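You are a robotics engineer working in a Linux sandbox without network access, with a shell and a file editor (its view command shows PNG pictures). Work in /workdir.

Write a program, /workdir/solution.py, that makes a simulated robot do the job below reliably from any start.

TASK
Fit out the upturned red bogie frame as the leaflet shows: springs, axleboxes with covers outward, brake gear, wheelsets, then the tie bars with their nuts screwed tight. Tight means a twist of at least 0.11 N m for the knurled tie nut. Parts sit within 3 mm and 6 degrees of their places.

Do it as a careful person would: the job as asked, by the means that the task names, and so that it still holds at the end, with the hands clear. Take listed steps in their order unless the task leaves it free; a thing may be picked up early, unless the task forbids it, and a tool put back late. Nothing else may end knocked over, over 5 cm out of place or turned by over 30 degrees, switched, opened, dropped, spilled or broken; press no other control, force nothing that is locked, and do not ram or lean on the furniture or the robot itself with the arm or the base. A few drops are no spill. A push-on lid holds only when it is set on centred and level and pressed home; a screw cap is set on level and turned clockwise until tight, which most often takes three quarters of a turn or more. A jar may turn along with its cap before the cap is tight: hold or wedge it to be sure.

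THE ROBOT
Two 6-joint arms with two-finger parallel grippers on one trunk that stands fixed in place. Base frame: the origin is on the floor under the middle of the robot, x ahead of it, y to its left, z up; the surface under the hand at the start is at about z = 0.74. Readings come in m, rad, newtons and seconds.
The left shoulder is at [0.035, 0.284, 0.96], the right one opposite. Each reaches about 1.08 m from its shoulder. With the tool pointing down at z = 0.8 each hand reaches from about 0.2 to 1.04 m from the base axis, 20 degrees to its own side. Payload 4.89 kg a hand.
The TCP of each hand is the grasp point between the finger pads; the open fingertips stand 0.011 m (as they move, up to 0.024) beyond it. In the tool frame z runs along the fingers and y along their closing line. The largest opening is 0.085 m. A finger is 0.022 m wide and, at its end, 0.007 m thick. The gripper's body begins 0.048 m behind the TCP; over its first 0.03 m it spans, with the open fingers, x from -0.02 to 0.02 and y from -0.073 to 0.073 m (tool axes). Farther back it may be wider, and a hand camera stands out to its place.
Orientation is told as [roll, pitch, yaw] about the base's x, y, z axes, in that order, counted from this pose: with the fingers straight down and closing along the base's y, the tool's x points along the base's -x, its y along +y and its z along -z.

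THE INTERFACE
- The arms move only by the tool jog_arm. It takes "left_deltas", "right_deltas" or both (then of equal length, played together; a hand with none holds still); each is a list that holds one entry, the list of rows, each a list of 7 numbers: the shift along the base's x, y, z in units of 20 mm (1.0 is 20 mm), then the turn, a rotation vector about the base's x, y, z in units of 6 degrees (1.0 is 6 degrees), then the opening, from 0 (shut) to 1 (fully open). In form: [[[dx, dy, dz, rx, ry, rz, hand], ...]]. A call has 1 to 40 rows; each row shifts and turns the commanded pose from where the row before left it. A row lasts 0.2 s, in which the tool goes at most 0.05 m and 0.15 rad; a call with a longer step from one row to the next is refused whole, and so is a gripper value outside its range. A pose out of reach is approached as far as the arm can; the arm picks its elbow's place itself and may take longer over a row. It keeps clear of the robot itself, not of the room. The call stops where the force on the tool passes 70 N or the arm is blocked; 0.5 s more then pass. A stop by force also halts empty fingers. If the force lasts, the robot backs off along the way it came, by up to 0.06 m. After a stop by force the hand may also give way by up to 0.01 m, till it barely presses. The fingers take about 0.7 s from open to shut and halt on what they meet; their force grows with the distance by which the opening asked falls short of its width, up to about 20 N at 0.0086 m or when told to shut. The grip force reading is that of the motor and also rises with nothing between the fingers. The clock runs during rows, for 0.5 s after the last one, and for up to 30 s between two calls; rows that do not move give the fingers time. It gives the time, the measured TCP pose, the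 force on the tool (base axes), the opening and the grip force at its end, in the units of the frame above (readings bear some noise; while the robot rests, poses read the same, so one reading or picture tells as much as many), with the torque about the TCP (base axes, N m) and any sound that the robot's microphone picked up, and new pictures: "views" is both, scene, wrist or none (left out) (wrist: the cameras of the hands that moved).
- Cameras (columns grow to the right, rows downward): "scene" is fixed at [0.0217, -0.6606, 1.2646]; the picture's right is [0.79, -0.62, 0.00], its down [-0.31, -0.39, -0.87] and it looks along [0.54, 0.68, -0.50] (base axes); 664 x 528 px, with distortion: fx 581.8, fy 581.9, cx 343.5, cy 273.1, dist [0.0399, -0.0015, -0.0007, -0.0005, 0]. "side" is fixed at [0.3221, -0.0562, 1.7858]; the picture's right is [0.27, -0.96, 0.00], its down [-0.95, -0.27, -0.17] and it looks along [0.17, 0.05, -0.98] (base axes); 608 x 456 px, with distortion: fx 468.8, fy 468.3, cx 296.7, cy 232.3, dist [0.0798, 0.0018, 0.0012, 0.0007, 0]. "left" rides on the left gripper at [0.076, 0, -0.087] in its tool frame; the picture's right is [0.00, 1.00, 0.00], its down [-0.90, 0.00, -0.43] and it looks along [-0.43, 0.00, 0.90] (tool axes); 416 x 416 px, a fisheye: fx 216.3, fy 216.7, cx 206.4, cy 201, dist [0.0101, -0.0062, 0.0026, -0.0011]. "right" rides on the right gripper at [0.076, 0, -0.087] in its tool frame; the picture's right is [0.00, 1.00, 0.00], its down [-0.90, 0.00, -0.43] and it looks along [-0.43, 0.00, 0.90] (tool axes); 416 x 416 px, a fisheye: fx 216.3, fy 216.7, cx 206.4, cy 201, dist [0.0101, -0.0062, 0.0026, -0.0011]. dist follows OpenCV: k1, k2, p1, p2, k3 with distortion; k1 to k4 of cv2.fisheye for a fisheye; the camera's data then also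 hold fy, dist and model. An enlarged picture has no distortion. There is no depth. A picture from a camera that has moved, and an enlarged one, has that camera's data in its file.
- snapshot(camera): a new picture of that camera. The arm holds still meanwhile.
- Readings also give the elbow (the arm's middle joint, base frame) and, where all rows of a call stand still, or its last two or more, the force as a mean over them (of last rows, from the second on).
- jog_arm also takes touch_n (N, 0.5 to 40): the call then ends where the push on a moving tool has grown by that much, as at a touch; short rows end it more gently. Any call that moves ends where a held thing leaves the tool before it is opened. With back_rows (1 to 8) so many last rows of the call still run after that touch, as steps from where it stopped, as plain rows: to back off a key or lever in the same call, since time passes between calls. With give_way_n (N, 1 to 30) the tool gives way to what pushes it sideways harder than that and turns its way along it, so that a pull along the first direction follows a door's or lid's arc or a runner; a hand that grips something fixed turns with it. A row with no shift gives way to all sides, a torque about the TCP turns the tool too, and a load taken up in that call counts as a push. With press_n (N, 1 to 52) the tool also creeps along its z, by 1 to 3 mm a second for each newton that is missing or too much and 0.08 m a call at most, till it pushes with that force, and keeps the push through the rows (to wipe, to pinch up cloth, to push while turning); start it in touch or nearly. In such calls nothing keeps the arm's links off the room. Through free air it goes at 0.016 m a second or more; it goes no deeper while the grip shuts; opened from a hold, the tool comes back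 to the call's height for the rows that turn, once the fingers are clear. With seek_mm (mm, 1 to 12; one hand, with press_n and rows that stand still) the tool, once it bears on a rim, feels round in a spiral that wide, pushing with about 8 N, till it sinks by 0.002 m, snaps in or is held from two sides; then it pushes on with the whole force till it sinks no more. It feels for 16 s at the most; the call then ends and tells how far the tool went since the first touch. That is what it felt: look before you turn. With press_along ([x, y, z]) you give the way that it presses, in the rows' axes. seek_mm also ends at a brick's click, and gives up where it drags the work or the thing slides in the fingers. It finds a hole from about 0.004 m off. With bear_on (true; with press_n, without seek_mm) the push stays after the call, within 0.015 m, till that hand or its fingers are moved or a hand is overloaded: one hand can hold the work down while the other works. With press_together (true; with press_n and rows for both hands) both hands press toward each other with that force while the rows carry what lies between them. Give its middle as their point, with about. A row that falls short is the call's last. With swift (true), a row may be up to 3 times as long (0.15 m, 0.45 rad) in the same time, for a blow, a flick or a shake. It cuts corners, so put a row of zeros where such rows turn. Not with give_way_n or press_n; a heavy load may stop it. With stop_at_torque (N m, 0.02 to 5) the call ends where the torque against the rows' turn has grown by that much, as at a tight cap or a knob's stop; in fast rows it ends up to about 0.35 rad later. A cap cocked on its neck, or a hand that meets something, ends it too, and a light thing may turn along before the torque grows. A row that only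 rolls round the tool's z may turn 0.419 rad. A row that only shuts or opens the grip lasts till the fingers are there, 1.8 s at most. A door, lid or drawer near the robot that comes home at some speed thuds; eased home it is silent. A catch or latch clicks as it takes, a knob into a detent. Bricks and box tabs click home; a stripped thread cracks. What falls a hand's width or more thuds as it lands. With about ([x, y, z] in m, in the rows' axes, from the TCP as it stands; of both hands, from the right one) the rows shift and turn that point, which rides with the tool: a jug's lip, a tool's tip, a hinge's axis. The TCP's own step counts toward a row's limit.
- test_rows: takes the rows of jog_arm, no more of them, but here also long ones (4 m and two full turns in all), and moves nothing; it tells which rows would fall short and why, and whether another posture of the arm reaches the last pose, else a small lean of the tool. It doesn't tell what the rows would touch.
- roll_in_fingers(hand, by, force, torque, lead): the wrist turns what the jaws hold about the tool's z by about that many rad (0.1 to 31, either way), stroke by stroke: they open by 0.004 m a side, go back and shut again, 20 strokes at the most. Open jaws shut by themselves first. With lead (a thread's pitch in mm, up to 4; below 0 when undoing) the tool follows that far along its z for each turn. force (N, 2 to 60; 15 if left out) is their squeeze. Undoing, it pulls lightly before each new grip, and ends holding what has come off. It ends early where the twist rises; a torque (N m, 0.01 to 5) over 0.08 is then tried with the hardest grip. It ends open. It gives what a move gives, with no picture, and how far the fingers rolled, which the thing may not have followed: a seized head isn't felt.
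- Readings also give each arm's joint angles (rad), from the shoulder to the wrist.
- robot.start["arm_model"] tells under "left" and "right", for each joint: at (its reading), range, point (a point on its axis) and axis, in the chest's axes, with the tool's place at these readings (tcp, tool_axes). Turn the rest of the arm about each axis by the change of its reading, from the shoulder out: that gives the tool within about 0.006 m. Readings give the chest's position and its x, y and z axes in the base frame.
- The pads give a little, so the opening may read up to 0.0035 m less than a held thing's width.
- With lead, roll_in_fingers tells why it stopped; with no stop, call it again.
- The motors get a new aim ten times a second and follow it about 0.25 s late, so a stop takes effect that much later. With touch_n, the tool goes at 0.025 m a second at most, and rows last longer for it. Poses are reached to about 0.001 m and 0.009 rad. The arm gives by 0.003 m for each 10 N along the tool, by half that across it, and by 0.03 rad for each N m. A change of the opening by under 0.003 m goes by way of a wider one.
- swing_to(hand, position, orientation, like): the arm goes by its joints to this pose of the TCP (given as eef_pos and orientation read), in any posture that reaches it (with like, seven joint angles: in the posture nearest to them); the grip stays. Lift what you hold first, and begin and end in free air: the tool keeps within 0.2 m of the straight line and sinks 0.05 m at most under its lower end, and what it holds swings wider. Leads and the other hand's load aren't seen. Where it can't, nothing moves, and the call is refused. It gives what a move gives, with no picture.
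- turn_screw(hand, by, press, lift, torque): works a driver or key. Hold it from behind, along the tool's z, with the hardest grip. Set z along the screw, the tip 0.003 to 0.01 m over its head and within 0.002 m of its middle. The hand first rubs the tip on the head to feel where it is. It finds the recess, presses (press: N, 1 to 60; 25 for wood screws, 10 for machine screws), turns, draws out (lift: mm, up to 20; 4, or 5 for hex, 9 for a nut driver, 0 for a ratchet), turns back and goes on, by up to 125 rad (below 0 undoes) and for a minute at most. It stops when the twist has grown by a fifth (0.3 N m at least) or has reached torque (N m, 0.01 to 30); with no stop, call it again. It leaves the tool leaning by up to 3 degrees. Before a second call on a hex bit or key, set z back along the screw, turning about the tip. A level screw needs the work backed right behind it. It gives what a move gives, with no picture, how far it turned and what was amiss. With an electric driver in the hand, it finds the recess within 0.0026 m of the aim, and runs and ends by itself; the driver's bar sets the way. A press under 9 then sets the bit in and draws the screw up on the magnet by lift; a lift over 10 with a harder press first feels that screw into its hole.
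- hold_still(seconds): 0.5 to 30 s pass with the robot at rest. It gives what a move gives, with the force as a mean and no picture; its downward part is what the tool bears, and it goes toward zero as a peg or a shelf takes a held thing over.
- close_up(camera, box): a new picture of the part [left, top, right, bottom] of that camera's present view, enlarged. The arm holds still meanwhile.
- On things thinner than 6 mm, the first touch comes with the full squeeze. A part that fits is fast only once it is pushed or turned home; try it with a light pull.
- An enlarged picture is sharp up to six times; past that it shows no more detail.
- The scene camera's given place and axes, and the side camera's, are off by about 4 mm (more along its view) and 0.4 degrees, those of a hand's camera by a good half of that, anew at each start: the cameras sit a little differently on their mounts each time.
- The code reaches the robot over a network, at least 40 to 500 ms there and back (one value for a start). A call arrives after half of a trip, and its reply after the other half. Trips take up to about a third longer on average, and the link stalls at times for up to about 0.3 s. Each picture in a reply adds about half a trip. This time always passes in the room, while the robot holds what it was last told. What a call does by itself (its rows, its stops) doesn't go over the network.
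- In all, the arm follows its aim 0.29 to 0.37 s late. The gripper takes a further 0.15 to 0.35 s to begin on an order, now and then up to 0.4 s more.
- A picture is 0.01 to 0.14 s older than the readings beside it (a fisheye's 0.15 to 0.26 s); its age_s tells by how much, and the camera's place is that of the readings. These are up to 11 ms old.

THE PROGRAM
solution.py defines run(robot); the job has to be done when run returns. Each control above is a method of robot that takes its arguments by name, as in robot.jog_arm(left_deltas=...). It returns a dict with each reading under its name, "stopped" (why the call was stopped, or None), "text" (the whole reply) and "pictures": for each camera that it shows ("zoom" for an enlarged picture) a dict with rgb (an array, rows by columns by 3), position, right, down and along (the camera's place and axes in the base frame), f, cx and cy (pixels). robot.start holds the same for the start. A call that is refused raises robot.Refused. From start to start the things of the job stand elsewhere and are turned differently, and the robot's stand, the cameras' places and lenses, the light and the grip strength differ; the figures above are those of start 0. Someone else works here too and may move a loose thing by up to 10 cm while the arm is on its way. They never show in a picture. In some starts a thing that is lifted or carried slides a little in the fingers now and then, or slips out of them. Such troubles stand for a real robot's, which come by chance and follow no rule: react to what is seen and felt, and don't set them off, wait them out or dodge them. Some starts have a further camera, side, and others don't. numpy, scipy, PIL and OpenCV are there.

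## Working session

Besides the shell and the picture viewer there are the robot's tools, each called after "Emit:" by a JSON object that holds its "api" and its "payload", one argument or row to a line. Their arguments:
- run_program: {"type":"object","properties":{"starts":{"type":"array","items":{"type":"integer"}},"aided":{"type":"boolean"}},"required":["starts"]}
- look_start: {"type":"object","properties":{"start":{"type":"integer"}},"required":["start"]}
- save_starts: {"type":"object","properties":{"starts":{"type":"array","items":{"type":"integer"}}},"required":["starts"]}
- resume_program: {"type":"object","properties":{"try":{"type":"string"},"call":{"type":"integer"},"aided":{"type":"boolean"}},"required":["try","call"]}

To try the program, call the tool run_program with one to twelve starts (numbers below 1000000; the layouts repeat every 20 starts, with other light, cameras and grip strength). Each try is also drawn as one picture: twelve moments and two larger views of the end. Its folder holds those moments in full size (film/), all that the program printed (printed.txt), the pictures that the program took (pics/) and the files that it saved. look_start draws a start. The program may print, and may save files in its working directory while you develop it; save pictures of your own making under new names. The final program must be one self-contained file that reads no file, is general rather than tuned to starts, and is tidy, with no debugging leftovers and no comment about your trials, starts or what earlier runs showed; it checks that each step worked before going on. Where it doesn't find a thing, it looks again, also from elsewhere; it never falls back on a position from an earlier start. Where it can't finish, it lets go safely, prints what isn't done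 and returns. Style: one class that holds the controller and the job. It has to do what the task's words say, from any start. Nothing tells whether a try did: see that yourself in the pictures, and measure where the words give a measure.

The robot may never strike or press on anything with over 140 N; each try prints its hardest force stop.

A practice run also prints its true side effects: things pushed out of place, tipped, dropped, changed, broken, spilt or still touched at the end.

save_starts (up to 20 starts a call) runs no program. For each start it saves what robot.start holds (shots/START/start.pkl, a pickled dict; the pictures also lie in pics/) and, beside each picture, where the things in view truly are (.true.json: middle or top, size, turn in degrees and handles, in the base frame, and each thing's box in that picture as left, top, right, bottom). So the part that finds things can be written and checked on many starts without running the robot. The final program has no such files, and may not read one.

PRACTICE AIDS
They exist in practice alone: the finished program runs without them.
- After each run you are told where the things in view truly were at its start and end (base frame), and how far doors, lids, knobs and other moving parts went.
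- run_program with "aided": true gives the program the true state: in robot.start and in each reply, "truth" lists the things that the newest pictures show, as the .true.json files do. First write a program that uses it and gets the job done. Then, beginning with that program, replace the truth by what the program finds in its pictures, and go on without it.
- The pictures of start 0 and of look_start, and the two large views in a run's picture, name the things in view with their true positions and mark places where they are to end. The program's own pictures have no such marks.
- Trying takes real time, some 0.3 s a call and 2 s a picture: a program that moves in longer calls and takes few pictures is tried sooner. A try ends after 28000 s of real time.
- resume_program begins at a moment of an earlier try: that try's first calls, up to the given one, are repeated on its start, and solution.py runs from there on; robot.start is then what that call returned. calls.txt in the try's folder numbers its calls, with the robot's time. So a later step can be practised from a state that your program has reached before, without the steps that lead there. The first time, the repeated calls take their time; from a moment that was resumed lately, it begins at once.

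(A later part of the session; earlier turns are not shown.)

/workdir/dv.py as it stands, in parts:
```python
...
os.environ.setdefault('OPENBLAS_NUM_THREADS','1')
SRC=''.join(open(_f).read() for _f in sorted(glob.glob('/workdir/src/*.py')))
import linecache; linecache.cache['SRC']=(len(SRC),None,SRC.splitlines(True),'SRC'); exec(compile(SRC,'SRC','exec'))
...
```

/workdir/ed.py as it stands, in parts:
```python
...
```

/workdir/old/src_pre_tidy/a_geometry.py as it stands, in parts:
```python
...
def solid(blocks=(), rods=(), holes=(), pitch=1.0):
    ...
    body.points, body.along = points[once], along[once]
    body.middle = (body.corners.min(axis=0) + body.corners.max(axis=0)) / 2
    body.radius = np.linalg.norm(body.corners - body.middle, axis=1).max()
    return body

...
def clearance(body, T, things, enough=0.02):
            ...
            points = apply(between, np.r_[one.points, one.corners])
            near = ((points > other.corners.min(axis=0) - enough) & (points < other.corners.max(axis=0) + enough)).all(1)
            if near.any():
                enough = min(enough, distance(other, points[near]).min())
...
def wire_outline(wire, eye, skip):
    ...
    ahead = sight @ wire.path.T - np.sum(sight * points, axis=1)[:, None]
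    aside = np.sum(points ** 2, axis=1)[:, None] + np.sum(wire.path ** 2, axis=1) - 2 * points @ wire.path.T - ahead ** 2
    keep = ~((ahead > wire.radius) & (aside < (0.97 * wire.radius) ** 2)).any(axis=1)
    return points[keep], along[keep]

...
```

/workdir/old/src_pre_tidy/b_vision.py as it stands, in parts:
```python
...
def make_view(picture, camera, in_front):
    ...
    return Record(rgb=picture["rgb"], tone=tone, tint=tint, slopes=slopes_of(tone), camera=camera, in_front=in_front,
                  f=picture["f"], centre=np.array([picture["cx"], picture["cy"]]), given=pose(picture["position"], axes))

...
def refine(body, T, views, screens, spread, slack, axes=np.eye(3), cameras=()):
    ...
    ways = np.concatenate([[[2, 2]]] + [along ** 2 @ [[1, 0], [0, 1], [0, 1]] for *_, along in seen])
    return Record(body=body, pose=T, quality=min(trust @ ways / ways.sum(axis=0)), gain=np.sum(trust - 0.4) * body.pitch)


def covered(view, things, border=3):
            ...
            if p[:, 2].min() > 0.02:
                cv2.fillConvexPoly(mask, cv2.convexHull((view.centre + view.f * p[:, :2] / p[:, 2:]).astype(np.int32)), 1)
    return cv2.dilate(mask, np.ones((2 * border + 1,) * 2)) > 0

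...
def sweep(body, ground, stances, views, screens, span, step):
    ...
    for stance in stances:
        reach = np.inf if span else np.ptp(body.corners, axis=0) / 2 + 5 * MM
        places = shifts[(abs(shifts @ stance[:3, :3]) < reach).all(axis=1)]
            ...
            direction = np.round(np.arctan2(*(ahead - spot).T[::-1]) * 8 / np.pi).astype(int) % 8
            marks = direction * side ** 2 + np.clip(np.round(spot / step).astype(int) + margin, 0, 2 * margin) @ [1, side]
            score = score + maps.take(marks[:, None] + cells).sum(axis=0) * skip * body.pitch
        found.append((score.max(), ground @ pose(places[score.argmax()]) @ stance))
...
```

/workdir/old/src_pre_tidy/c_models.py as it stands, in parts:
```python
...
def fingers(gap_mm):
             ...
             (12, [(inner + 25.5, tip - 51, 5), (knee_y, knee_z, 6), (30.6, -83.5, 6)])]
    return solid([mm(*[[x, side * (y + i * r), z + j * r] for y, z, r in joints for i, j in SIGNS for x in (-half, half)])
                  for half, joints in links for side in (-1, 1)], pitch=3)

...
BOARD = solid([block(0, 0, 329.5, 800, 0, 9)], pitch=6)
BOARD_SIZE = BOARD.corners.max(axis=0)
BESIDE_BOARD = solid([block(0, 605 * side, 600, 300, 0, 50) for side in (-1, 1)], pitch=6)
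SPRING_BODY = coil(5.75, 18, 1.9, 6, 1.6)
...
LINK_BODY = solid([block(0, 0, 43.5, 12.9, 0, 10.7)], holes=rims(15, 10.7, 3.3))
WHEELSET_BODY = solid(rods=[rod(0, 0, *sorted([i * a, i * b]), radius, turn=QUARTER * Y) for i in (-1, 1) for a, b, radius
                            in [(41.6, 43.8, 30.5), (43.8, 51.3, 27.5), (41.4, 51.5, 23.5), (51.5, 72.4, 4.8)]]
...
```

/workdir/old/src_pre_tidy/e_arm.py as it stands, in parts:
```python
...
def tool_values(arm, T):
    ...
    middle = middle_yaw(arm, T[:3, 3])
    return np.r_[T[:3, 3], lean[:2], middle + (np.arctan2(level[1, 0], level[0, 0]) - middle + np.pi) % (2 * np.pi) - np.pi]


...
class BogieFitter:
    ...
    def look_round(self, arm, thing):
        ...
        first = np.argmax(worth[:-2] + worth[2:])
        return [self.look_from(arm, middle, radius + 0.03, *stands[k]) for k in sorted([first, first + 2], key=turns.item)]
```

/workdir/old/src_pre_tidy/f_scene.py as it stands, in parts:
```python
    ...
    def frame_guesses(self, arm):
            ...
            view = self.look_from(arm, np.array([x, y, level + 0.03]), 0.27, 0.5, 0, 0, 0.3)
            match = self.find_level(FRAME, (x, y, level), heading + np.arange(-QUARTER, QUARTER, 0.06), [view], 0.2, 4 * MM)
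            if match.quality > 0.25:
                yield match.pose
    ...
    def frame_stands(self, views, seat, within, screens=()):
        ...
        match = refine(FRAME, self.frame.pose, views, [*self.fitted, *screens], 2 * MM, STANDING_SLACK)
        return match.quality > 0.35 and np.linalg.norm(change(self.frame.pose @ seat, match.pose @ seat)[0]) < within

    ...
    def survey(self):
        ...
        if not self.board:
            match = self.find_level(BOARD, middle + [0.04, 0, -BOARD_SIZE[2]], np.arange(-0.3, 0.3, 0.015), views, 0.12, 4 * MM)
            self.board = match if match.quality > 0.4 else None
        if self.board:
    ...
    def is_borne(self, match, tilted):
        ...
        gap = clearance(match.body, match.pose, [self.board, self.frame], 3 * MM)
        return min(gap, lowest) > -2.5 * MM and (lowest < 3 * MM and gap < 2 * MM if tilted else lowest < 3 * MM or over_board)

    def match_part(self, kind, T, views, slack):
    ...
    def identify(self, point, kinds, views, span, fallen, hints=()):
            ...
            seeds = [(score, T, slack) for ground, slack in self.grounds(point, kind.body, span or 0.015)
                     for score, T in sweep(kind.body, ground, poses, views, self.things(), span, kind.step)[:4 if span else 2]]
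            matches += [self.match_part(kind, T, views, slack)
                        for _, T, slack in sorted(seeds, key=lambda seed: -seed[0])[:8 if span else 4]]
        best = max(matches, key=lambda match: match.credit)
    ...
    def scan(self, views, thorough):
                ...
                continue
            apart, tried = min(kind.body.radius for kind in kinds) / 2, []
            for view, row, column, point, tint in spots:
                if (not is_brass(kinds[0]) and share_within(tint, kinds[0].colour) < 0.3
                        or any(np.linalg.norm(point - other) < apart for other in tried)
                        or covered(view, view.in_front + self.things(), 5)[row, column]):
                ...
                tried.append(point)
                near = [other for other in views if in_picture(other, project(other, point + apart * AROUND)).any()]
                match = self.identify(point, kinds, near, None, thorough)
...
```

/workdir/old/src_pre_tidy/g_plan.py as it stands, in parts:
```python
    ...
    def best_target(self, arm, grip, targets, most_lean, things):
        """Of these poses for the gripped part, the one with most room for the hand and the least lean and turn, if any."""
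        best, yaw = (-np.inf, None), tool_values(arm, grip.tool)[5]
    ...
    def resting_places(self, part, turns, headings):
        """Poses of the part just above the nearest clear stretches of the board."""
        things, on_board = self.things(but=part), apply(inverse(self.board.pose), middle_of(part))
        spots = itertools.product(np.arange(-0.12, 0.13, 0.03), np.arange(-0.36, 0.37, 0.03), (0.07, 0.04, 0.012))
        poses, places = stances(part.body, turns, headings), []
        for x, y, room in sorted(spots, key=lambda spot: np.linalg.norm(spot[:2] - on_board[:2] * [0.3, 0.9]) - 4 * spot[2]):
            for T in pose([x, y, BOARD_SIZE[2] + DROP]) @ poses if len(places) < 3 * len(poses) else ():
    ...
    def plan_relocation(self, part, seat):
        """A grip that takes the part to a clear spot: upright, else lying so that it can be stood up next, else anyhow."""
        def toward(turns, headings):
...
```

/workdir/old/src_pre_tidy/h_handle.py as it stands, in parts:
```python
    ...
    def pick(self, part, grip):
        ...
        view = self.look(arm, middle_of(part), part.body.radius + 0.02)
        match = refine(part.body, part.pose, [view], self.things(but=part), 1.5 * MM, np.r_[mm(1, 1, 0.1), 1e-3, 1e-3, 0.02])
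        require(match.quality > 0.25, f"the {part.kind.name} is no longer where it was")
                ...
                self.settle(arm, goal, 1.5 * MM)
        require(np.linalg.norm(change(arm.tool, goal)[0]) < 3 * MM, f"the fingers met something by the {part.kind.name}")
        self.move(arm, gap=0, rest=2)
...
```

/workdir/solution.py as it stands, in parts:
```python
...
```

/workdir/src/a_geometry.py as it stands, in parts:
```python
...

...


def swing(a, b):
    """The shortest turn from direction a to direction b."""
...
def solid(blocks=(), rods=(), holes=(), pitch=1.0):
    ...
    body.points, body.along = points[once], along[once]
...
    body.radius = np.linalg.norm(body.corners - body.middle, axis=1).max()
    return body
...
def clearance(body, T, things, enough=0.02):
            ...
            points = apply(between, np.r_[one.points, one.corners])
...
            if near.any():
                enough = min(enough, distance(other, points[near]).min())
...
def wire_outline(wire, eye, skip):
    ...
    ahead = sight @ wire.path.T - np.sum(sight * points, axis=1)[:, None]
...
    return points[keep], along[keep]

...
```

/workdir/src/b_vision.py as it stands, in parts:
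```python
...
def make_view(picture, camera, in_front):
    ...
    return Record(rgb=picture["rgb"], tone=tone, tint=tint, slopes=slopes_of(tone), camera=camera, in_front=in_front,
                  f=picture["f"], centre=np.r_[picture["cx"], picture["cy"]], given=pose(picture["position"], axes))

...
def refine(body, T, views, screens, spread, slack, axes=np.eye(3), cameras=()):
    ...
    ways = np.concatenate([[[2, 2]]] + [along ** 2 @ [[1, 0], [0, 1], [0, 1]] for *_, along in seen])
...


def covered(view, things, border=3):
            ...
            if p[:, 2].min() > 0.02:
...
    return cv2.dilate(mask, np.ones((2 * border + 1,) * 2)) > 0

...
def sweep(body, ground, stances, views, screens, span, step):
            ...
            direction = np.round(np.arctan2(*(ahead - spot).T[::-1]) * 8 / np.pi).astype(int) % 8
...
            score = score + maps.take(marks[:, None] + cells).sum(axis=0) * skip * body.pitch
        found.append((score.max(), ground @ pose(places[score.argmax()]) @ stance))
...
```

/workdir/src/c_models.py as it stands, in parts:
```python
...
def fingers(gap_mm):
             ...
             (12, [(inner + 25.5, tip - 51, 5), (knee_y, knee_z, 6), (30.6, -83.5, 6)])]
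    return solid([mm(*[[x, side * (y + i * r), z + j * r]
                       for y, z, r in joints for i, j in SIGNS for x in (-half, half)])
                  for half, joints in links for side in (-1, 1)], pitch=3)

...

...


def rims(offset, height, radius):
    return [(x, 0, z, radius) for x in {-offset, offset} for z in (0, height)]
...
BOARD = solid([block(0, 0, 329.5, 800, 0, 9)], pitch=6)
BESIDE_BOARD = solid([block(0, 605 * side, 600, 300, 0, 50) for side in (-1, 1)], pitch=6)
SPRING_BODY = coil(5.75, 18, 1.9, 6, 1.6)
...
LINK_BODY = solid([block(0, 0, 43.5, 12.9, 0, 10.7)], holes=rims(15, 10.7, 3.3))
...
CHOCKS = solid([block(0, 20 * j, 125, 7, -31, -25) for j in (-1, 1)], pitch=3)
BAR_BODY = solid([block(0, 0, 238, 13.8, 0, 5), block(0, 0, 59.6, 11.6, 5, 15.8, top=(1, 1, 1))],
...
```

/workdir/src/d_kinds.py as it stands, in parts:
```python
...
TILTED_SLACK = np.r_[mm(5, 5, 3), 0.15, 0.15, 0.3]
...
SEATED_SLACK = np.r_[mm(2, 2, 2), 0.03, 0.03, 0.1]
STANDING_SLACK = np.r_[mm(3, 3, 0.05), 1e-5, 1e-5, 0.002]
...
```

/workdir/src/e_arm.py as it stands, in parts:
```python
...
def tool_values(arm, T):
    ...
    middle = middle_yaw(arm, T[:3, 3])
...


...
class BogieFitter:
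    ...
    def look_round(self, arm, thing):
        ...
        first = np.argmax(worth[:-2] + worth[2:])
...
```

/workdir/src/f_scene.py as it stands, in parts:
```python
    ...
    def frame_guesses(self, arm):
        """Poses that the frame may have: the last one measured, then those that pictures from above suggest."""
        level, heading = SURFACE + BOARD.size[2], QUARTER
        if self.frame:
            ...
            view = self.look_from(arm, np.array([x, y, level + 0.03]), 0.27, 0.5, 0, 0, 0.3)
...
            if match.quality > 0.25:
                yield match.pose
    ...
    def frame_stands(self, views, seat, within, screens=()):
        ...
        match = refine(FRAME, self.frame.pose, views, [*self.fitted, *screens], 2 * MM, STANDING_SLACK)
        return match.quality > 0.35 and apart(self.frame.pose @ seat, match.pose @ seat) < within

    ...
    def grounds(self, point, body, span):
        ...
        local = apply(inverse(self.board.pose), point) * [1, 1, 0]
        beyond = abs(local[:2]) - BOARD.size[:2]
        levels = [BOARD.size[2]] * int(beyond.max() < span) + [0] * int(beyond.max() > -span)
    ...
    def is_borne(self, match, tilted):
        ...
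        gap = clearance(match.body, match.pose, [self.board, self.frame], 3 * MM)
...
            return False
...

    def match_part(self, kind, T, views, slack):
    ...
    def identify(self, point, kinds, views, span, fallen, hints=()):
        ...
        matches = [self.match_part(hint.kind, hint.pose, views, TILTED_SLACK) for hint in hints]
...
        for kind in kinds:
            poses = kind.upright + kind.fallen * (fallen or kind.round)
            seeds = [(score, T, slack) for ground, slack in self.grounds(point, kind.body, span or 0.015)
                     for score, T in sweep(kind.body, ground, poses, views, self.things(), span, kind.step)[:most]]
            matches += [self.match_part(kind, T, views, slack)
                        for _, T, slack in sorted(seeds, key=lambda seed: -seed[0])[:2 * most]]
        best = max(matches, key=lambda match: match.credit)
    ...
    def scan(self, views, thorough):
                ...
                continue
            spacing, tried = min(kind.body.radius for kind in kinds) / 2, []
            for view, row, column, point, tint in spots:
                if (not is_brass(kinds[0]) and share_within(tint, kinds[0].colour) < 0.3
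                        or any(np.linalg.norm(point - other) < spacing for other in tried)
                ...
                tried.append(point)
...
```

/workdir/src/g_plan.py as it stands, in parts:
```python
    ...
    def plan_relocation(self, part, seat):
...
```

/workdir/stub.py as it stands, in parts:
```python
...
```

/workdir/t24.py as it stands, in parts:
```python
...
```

```bash
cd /workdir && rm -rf old/src_pre_tidy && cp -r src old/src_pre_tidy && cat > /tmp/e2.py <<'E'
import sys; sys.path.insert(0,'/workdir')
from ed import *
sub('a','''            near = ((points > other.corners.min(axis=0) - enough) & (points < other.corners.max(axis=0) + enough)).all(1)
''','''            near = (abs(points - other.middle) < other.size / 2 + enough).all(axis=1)
''')
sub('a','''    body.middle = (body.corners.min(axis=0) + body.corners.max(axis=0)) / 2
''','''    body.size = np.ptp(body.corners, axis=0)
    body.middle = body.corners.min(axis=0) + body.size / 2
''')
sub('b','np.ptp(body.corners, axis=0) / 2','body.size / 2')
sub('a','''    aside = np.sum(points ** 2, axis=1)[:, None] + np.sum(wire.path ** 2, axis=1) - 2 * points @ wire.path.T - ahead ** 2
    keep = ~((ahead > wire.radius) & (aside < (0.97 * wire.radius) ** 2)).any(axis=1)
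''','''    squares = np.sum(points ** 2, axis=1)[:, None] + np.sum(wire.path ** 2, axis=1) - 2 * points @ wire.path.T
    keep = ~((ahead > wire.radius) & (squares - ahead ** 2 < (0.97 * wire.radius) ** 2)).any(axis=1)
''')
sub('b','''f=picture["f"], centre=np.array([picture["cx"], picture["cy"]]), given''','''f=picture["f"], centre=np.r_[picture["cx"], picture["cy"]], given''')
sub('b','''    return Record(body=body, pose=T, quality=min(trust @ ways / ways.sum(axis=0)), gain=np.sum(trust - 0.4) * body.pitch)
''','''    quality, gain = min(trust @ ways / ways.sum(axis=0)), np.sum(trust - 0.4) * body.pitch
    return Record(body=body, pose=T, quality=quality, gain=gain)
''')
sub('b','''                cv2.fillConvexPoly(mask, cv2.convexHull((view.centre + view.f * p[:, :2] / p[:, 2:]).astype(np.int32)), 1)
''','''                pixels = view.centre + view.f * p[:, :2] / p[:, 2:]
                cv2.fillConvexPoly(mask, cv2.convexHull(pixels.astype(np.int32)), 1)
''')
sub('b','''            marks = direction * side ** 2 + np.clip(np.round(spot / step).astype(int) + margin, 0, 2 * margin) @ [1, side]
''','''            marks = np.clip(np.round(spot / step).astype(int) + margin, 0, 2 * margin) @ [1, side]
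            marks += direction * side ** 2
''')
sub('c','''    return solid([mm(*[[x, side * (y + i * r), z + j * r] for y, z, r in joints for i, j in SIGNS for x in (-half, half)])
''','''    return solid([mm(*[[x, side * (y + i * r), z + j * r]
                       for y, z, r in joints for i, j in SIGNS for x in (-half, half)])
''')
between('c','WHEELSET_BODY = solid','CHOCKS =','WHEELSET_BODY = wheelset_body()\n')
sub('c','def rims(','''def wheelset_body():
    steps = [(41.6, 43.8, 30.5), (43.8, 51.3, 27.5), (41.4, 51.5, 23.5), (51.5, 72.4, 4.8)]
    steps += [(-high, -low, radius) for low, high, radius in steps] + [(-41.4, 41.4, 7)]
    return solid(rods=[rod(0, 0, *step, turn=QUARTER * Y) for step in steps], pitch=2)


def rims(''')
sub('e','''    return np.r_[T[:3, 3], lean[:2], middle + (np.arctan2(level[1, 0], level[0, 0]) - middle + np.pi) % (2 * np.pi) - np.pi]
''','''    off_middle = (np.arctan2(level[1, 0], level[0, 0]) - middle + np.pi) % (2 * np.pi) - np.pi
    return np.r_[T[:3, 3], lean[:2], middle + off_middle]
''')
sub('e','''        return [self.look_from(arm, middle, radius + 0.03, *stands[k]) for k in sorted([first, first + 2], key=turns.item)]
''','''        chosen = sorted([first, first + 2], key=turns.item)
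        return [self.look_from(arm, middle, radius + 0.03, *stands[k]) for k in chosen]
''')
sub('f','''            match = self.find_level(FRAME, (x, y, level), heading + np.arange(-QUARTER, QUARTER, 0.06), [view], 0.2, 4 * MM)
''','''            yaws = heading + np.arange(-QUARTER, QUARTER, 0.06)
            match = self.find_level(FRAME, (x, y, level), yaws, [view], 0.2, 4 * MM)
''')
sub('f','''            match = self.find_level(BOARD, middle + [0.04, 0, -BOARD_SIZE[2]], np.arange(-0.3, 0.3, 0.015), views, 0.12, 4 * MM)
''','''            foot = middle + [0.04, 0, -BOARD_SIZE[2]]
            match = self.find_level(BOARD, foot, np.arange(-0.3, 0.3, 0.015), views, 0.12, 4 * MM)
''')
sub('f','''        return min(gap, lowest) > -2.5 * MM and (lowest < 3 * MM and gap < 2 * MM if tilted else lowest < 3 * MM or over_board)
''','''        if min(gap, lowest) <= -2.5 * MM:
            return False
        return (lowest < 3 * MM and gap < 2 * MM) if tilted else (lowest < 3 * MM or over_board)
''')
sub('f','''        for kind in kinds:
            poses = kind.upright + kind.fallen * (fallen or kind.round)
''','''        most = 4 if span else 2
        for kind in kinds:
            poses = kind.upright + kind.fallen * (fallen or kind.round)
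''')
sub('f','span, kind.step)[:4 if span else 2]]','span, kind.step)[:most]]')
sub('f','[:8 if span else 4]]','[:2 * most]]')
sub('g','"""Of these poses for the gripped part, the one with most room for the hand and the least lean and turn, if any."""','"""Of these poses for the gripped part, that with most room for the hand and least lean and turn, if any."""')
sub('g','''        things, on_board = self.things(but=part), apply(inverse(self.board.pose), middle_of(part))
''','''        things, inward = self.things(but=part), apply(inverse(self.board.pose), middle_of(part))[:2] * [0.3, 0.9]
''')
sub('g','spot[:2] - on_board[:2] * [0.3, 0.9])','spot[:2] - inward)')
sub('g','"""A grip that takes the part to a clear spot: upright, else lying so that it can be stood up next, else anyhow."""','"""A grip that takes the part to a clear spot: upright, else lying ready to be stood up, else anyhow."""')
sub('h','1.5 * MM, np.r_[mm(1, 1, 0.1), 1e-3, 1e-3, 0.02])','1.5 * MM, RESTING_SLACK)')
sub('d','SEATED_SLACK =','RESTING_SLACK = np.r_[mm(1, 1, 0.1), 0.001, 0.001, 0.02]\nSEATED_SLACK =')
sub('h','f"the fingers met something by the {part.kind.name}"','f"the fingers stopped short of the {part.kind.name}"')
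sub('h','''        require(np.linalg.norm(change(arm.tool, goal)[0]) < 3 * MM, f"the''','''        require(apart(arm.tool, goal) < 3 * MM, f"the''')
sub('a','def swing(a, b):','''def apart(A, B):
    return np.linalg.norm(B[:3, 3] - A[:3, 3])


def swing(a, b):''')
sub('f','np.linalg.norm(change(self.frame.pose @ seat, match.pose @ seat)[0]) < within','apart(self.frame.pose @ seat, match.pose @ seat) < within')
sub('f','apart, tried = min(','spacing, tried = min(')
sub('f','< apart for other in tried','< spacing for other in tried')
sub('f','point + apart * AROUND','point + spacing * AROUND')
sub('c','BOARD_SIZE = BOARD.corners.max(axis=0)\n','')
import glob
for f in glob.glob('/workdir/src/*.py'):
    s=open(f).read(); open(f,'w').write(s.replace('BOARD_SIZE','BOARD.size'))
E
python /tmp/e2.py && python lint.py && awk 'length>120 {print FILENAME":"FNR": "$0}' src/*.py; export OMP_NUM_THREADS=1; python t24.py 013_start{66,79} > tmp/r1.txt & python t25.py 013_start61; python t22.py 0 1 3 6 9 | cut -c1-100; wait; cat tmp/r1.txt; cp stub.py solution.py; echo "import dev; dev.LIMIT[0]=9" >> solution.py
```

```text
1304 lines; over 120: 0
61 23 cpu 0.8 ('035', 'nut', '0.80', [425.5, -61.1, 746.2], '0', None) ('135', 'tie bar', '0.50', [811.9, -15.2, 747.0], '90', 'tie bar q0.44 [811.7 -15.1 748.5] tilt 86') ('138', 'tie bar', '0.53', [811.8, -15.3, 747.0], '90', 'tie bar q0.48 [811.6 -14.8 748.7] tilt 86') ('145', 'tie bar', '0.42', [811.6, -15.4, 747.3], '90', 'tie bar q0.48 [812.5 -15.6 745.5] tilt 79')
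   OK
73 axlebox q0.76 [ 558.6 -369.4  750.2] tilt 0 [0.08,0.12,-0.58],[0.15,-0.01,-1.62],[0,-0.5,24.1],'g
   OK
72 axlebox q0.78 [ 741.1 -432.8  749.8] tilt 1 [-0.01,-0.01,-0.82],[0,0,1.57],[0,0.5,20.1],'gap37mar
   OK
61 tie bar q0.51 [812.7 -16.2 749.8] tilt 74 [-0.48,0.82,0.52],[0.37,-0.63,0.52],[-6.9,0,20.2],'gap7
   OK
70 nut q0.83 [ 699.2 -237.8  754.9] tilt 0 [0,0,0.01],[0,0,0.03],[0,0,20.4],'gap31margin7.0' cpu 1
   OK
46 nut q0.77 [ 423.6 -305.4  748.6] tilt 88 [-0.6,0,-1.57],[0.97,0,-1.57],[2.9,0,22.3],'gap31margin7
66 [4, 6, 2, 1, 2, 2, 6] cpu 33 ['axlebox q0.31 [ 878.3 -592.3  758.7] tilt 0', 'nut q0.45 [ 664.8 -548.   756.6] tilt 90', 'axlebox q0.25 [ 877.  -576.   758.7] tilt 0', 'nut q0.31 [ 915.2 -557.6  754.8] tilt 0']
79 [4, 5, 2, 1, 2, 2, 5] cpu 42 ['nut q0.76 [318.5  70.9 754.6] tilt 0', 'axlebox q0.31 [ 778.2 -419.6  758.6] tilt 0', 'nut q0.43 [ 564.9 -397.7  756.5] tilt 90', 'tie bar q0.55 [ 821.7 -468.8  756.7] tilt 0']
```

```bash
cd /workdir && python - <<'E'
from ed import *
import glob
for f in glob.glob('/workdir/src/*.py'):
    s=open(f).read(); open(f,'w').write(s.replace('BOARD.size[2]','BOARD_TOP').replace('BOARD.size[:2]','BOARD_EDGES').replace('BOARD.size','BOARD_EDGES'))
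sub('c','BESIDE_BOARD =','BOARD_EDGES, BOARD_TOP = BOARD.size[:2] / 2, BOARD.size[2]\nBESIDE_BOARD =')
E
python lint.py; grep -n "BOARD_EDGES\|BOARD_SIZE" src/*.py *.py | cut -c1-150; export OMP_NUM_THREADS=1; python t24.py 013_start{66,79} > tmp/r1.txt & python t25.py 013_start61; python t22.py 0 1 3 6 9 | cut -c1-100; wait; cat tmp/r1.txt; cat solution.py; ls STOP; df -h . | tail -1
```

```text
1305 lines; over 120: 0
src/c_models.py:76:BOARD_EDGES, BOARD_TOP = BOARD.size[:2] / 2, BOARD.size[2]
src/f_scene.py:94:        beyond = abs(local[:2]) - BOARD_EDGES
src/f_scene.py:108:        over_board = (abs(apply(on_board, match.body.middle)[:2]) < BOARD_EDGES + 2 * MM).all()
src/f_scene.py:159:                if -BOARD_EDGES[0] - 0.035 < x < BOARD_EDGES[0] + 0.2 and abs(y) < BOARD_EDGES[1] + border:
src/g_plan.py:68:                if ((abs(apply(T, part.body.corners)[:, :2]) < BOARD_EDGES - 0.01).all()
61 23 cpu 1.4 ('135', 'tie bar', '0.50', [811.9, -15.2, 747.0], '90', 'tie bar q0.37 [810.1 -15.3 749.4] tilt 96') ('138', 'tie bar', '0.53', [811.8, -15.3, 747.0], '90', 'tie bar q0.39 [810.  -15.1 749.4] tilt 96') ('142', 'tie bar', '0.51', [812.7, -16.2, 749.8], '74', 'tie bar q0.51 [810.6 -16.1 746.6] tilt 96') ('145', 'tie bar', '0.42', [811.6, -15.4, 747.3], '90', 'tie bar q0.43 [810.6 -15.7 745.9] tilt 96')
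   OK
73 axlebox q0.75 [ 558.5 -369.4  750.2] tilt 0 [0,0,-0.58],[0,0,-1.62],[0,-0.6,24.1],'gap37margin2.5
   OK
72 axlebox q0.77 [ 741.1 -432.7  749.8] tilt 0 [0,0,-0.82],[0,0,1.57],[0,0.6,20.1],'gap37margin2.5' 
   OK
61 tie bar q0.51 [810.6 -16.1 746.6] tilt 96 [0.95,0,-1.57],[-0.73,0,-1.57],[-6.9,0,20.2],'gap74marg
   OK
70 nut q0.83 [ 699.2 -237.8  754.9] tilt 0 [0,0,0.01],[0,0,0.03],[0,0,20.4],'gap31margin7.0' cpu 1
   OK
46 nut q0.76 [ 423.4 -305.5  748.5] tilt 90 [0.07,-0.6,0.12],[-0.05,0.97,0.05],[0.1,0,24.2],'gap23ma
66 [4, 4, 2, 1, 2, 2, 4] cpu 31 []
79 [4, 5, 2, 1, 2, 2, 4] cpu 37 ['nut q0.83 [318.2  70.4 745.6] tilt 0', 'axlebox q0.34 [ 318.2 -358.4  748. ] tilt 32']
import sys; sys.path.insert(0,'/workdir')
from dev import run
import dev; dev.LIMIT[0]=9
/dev/vda        252G  5.5G   76G   7% /ls: cannot access 'STOP': No such file or directory
```

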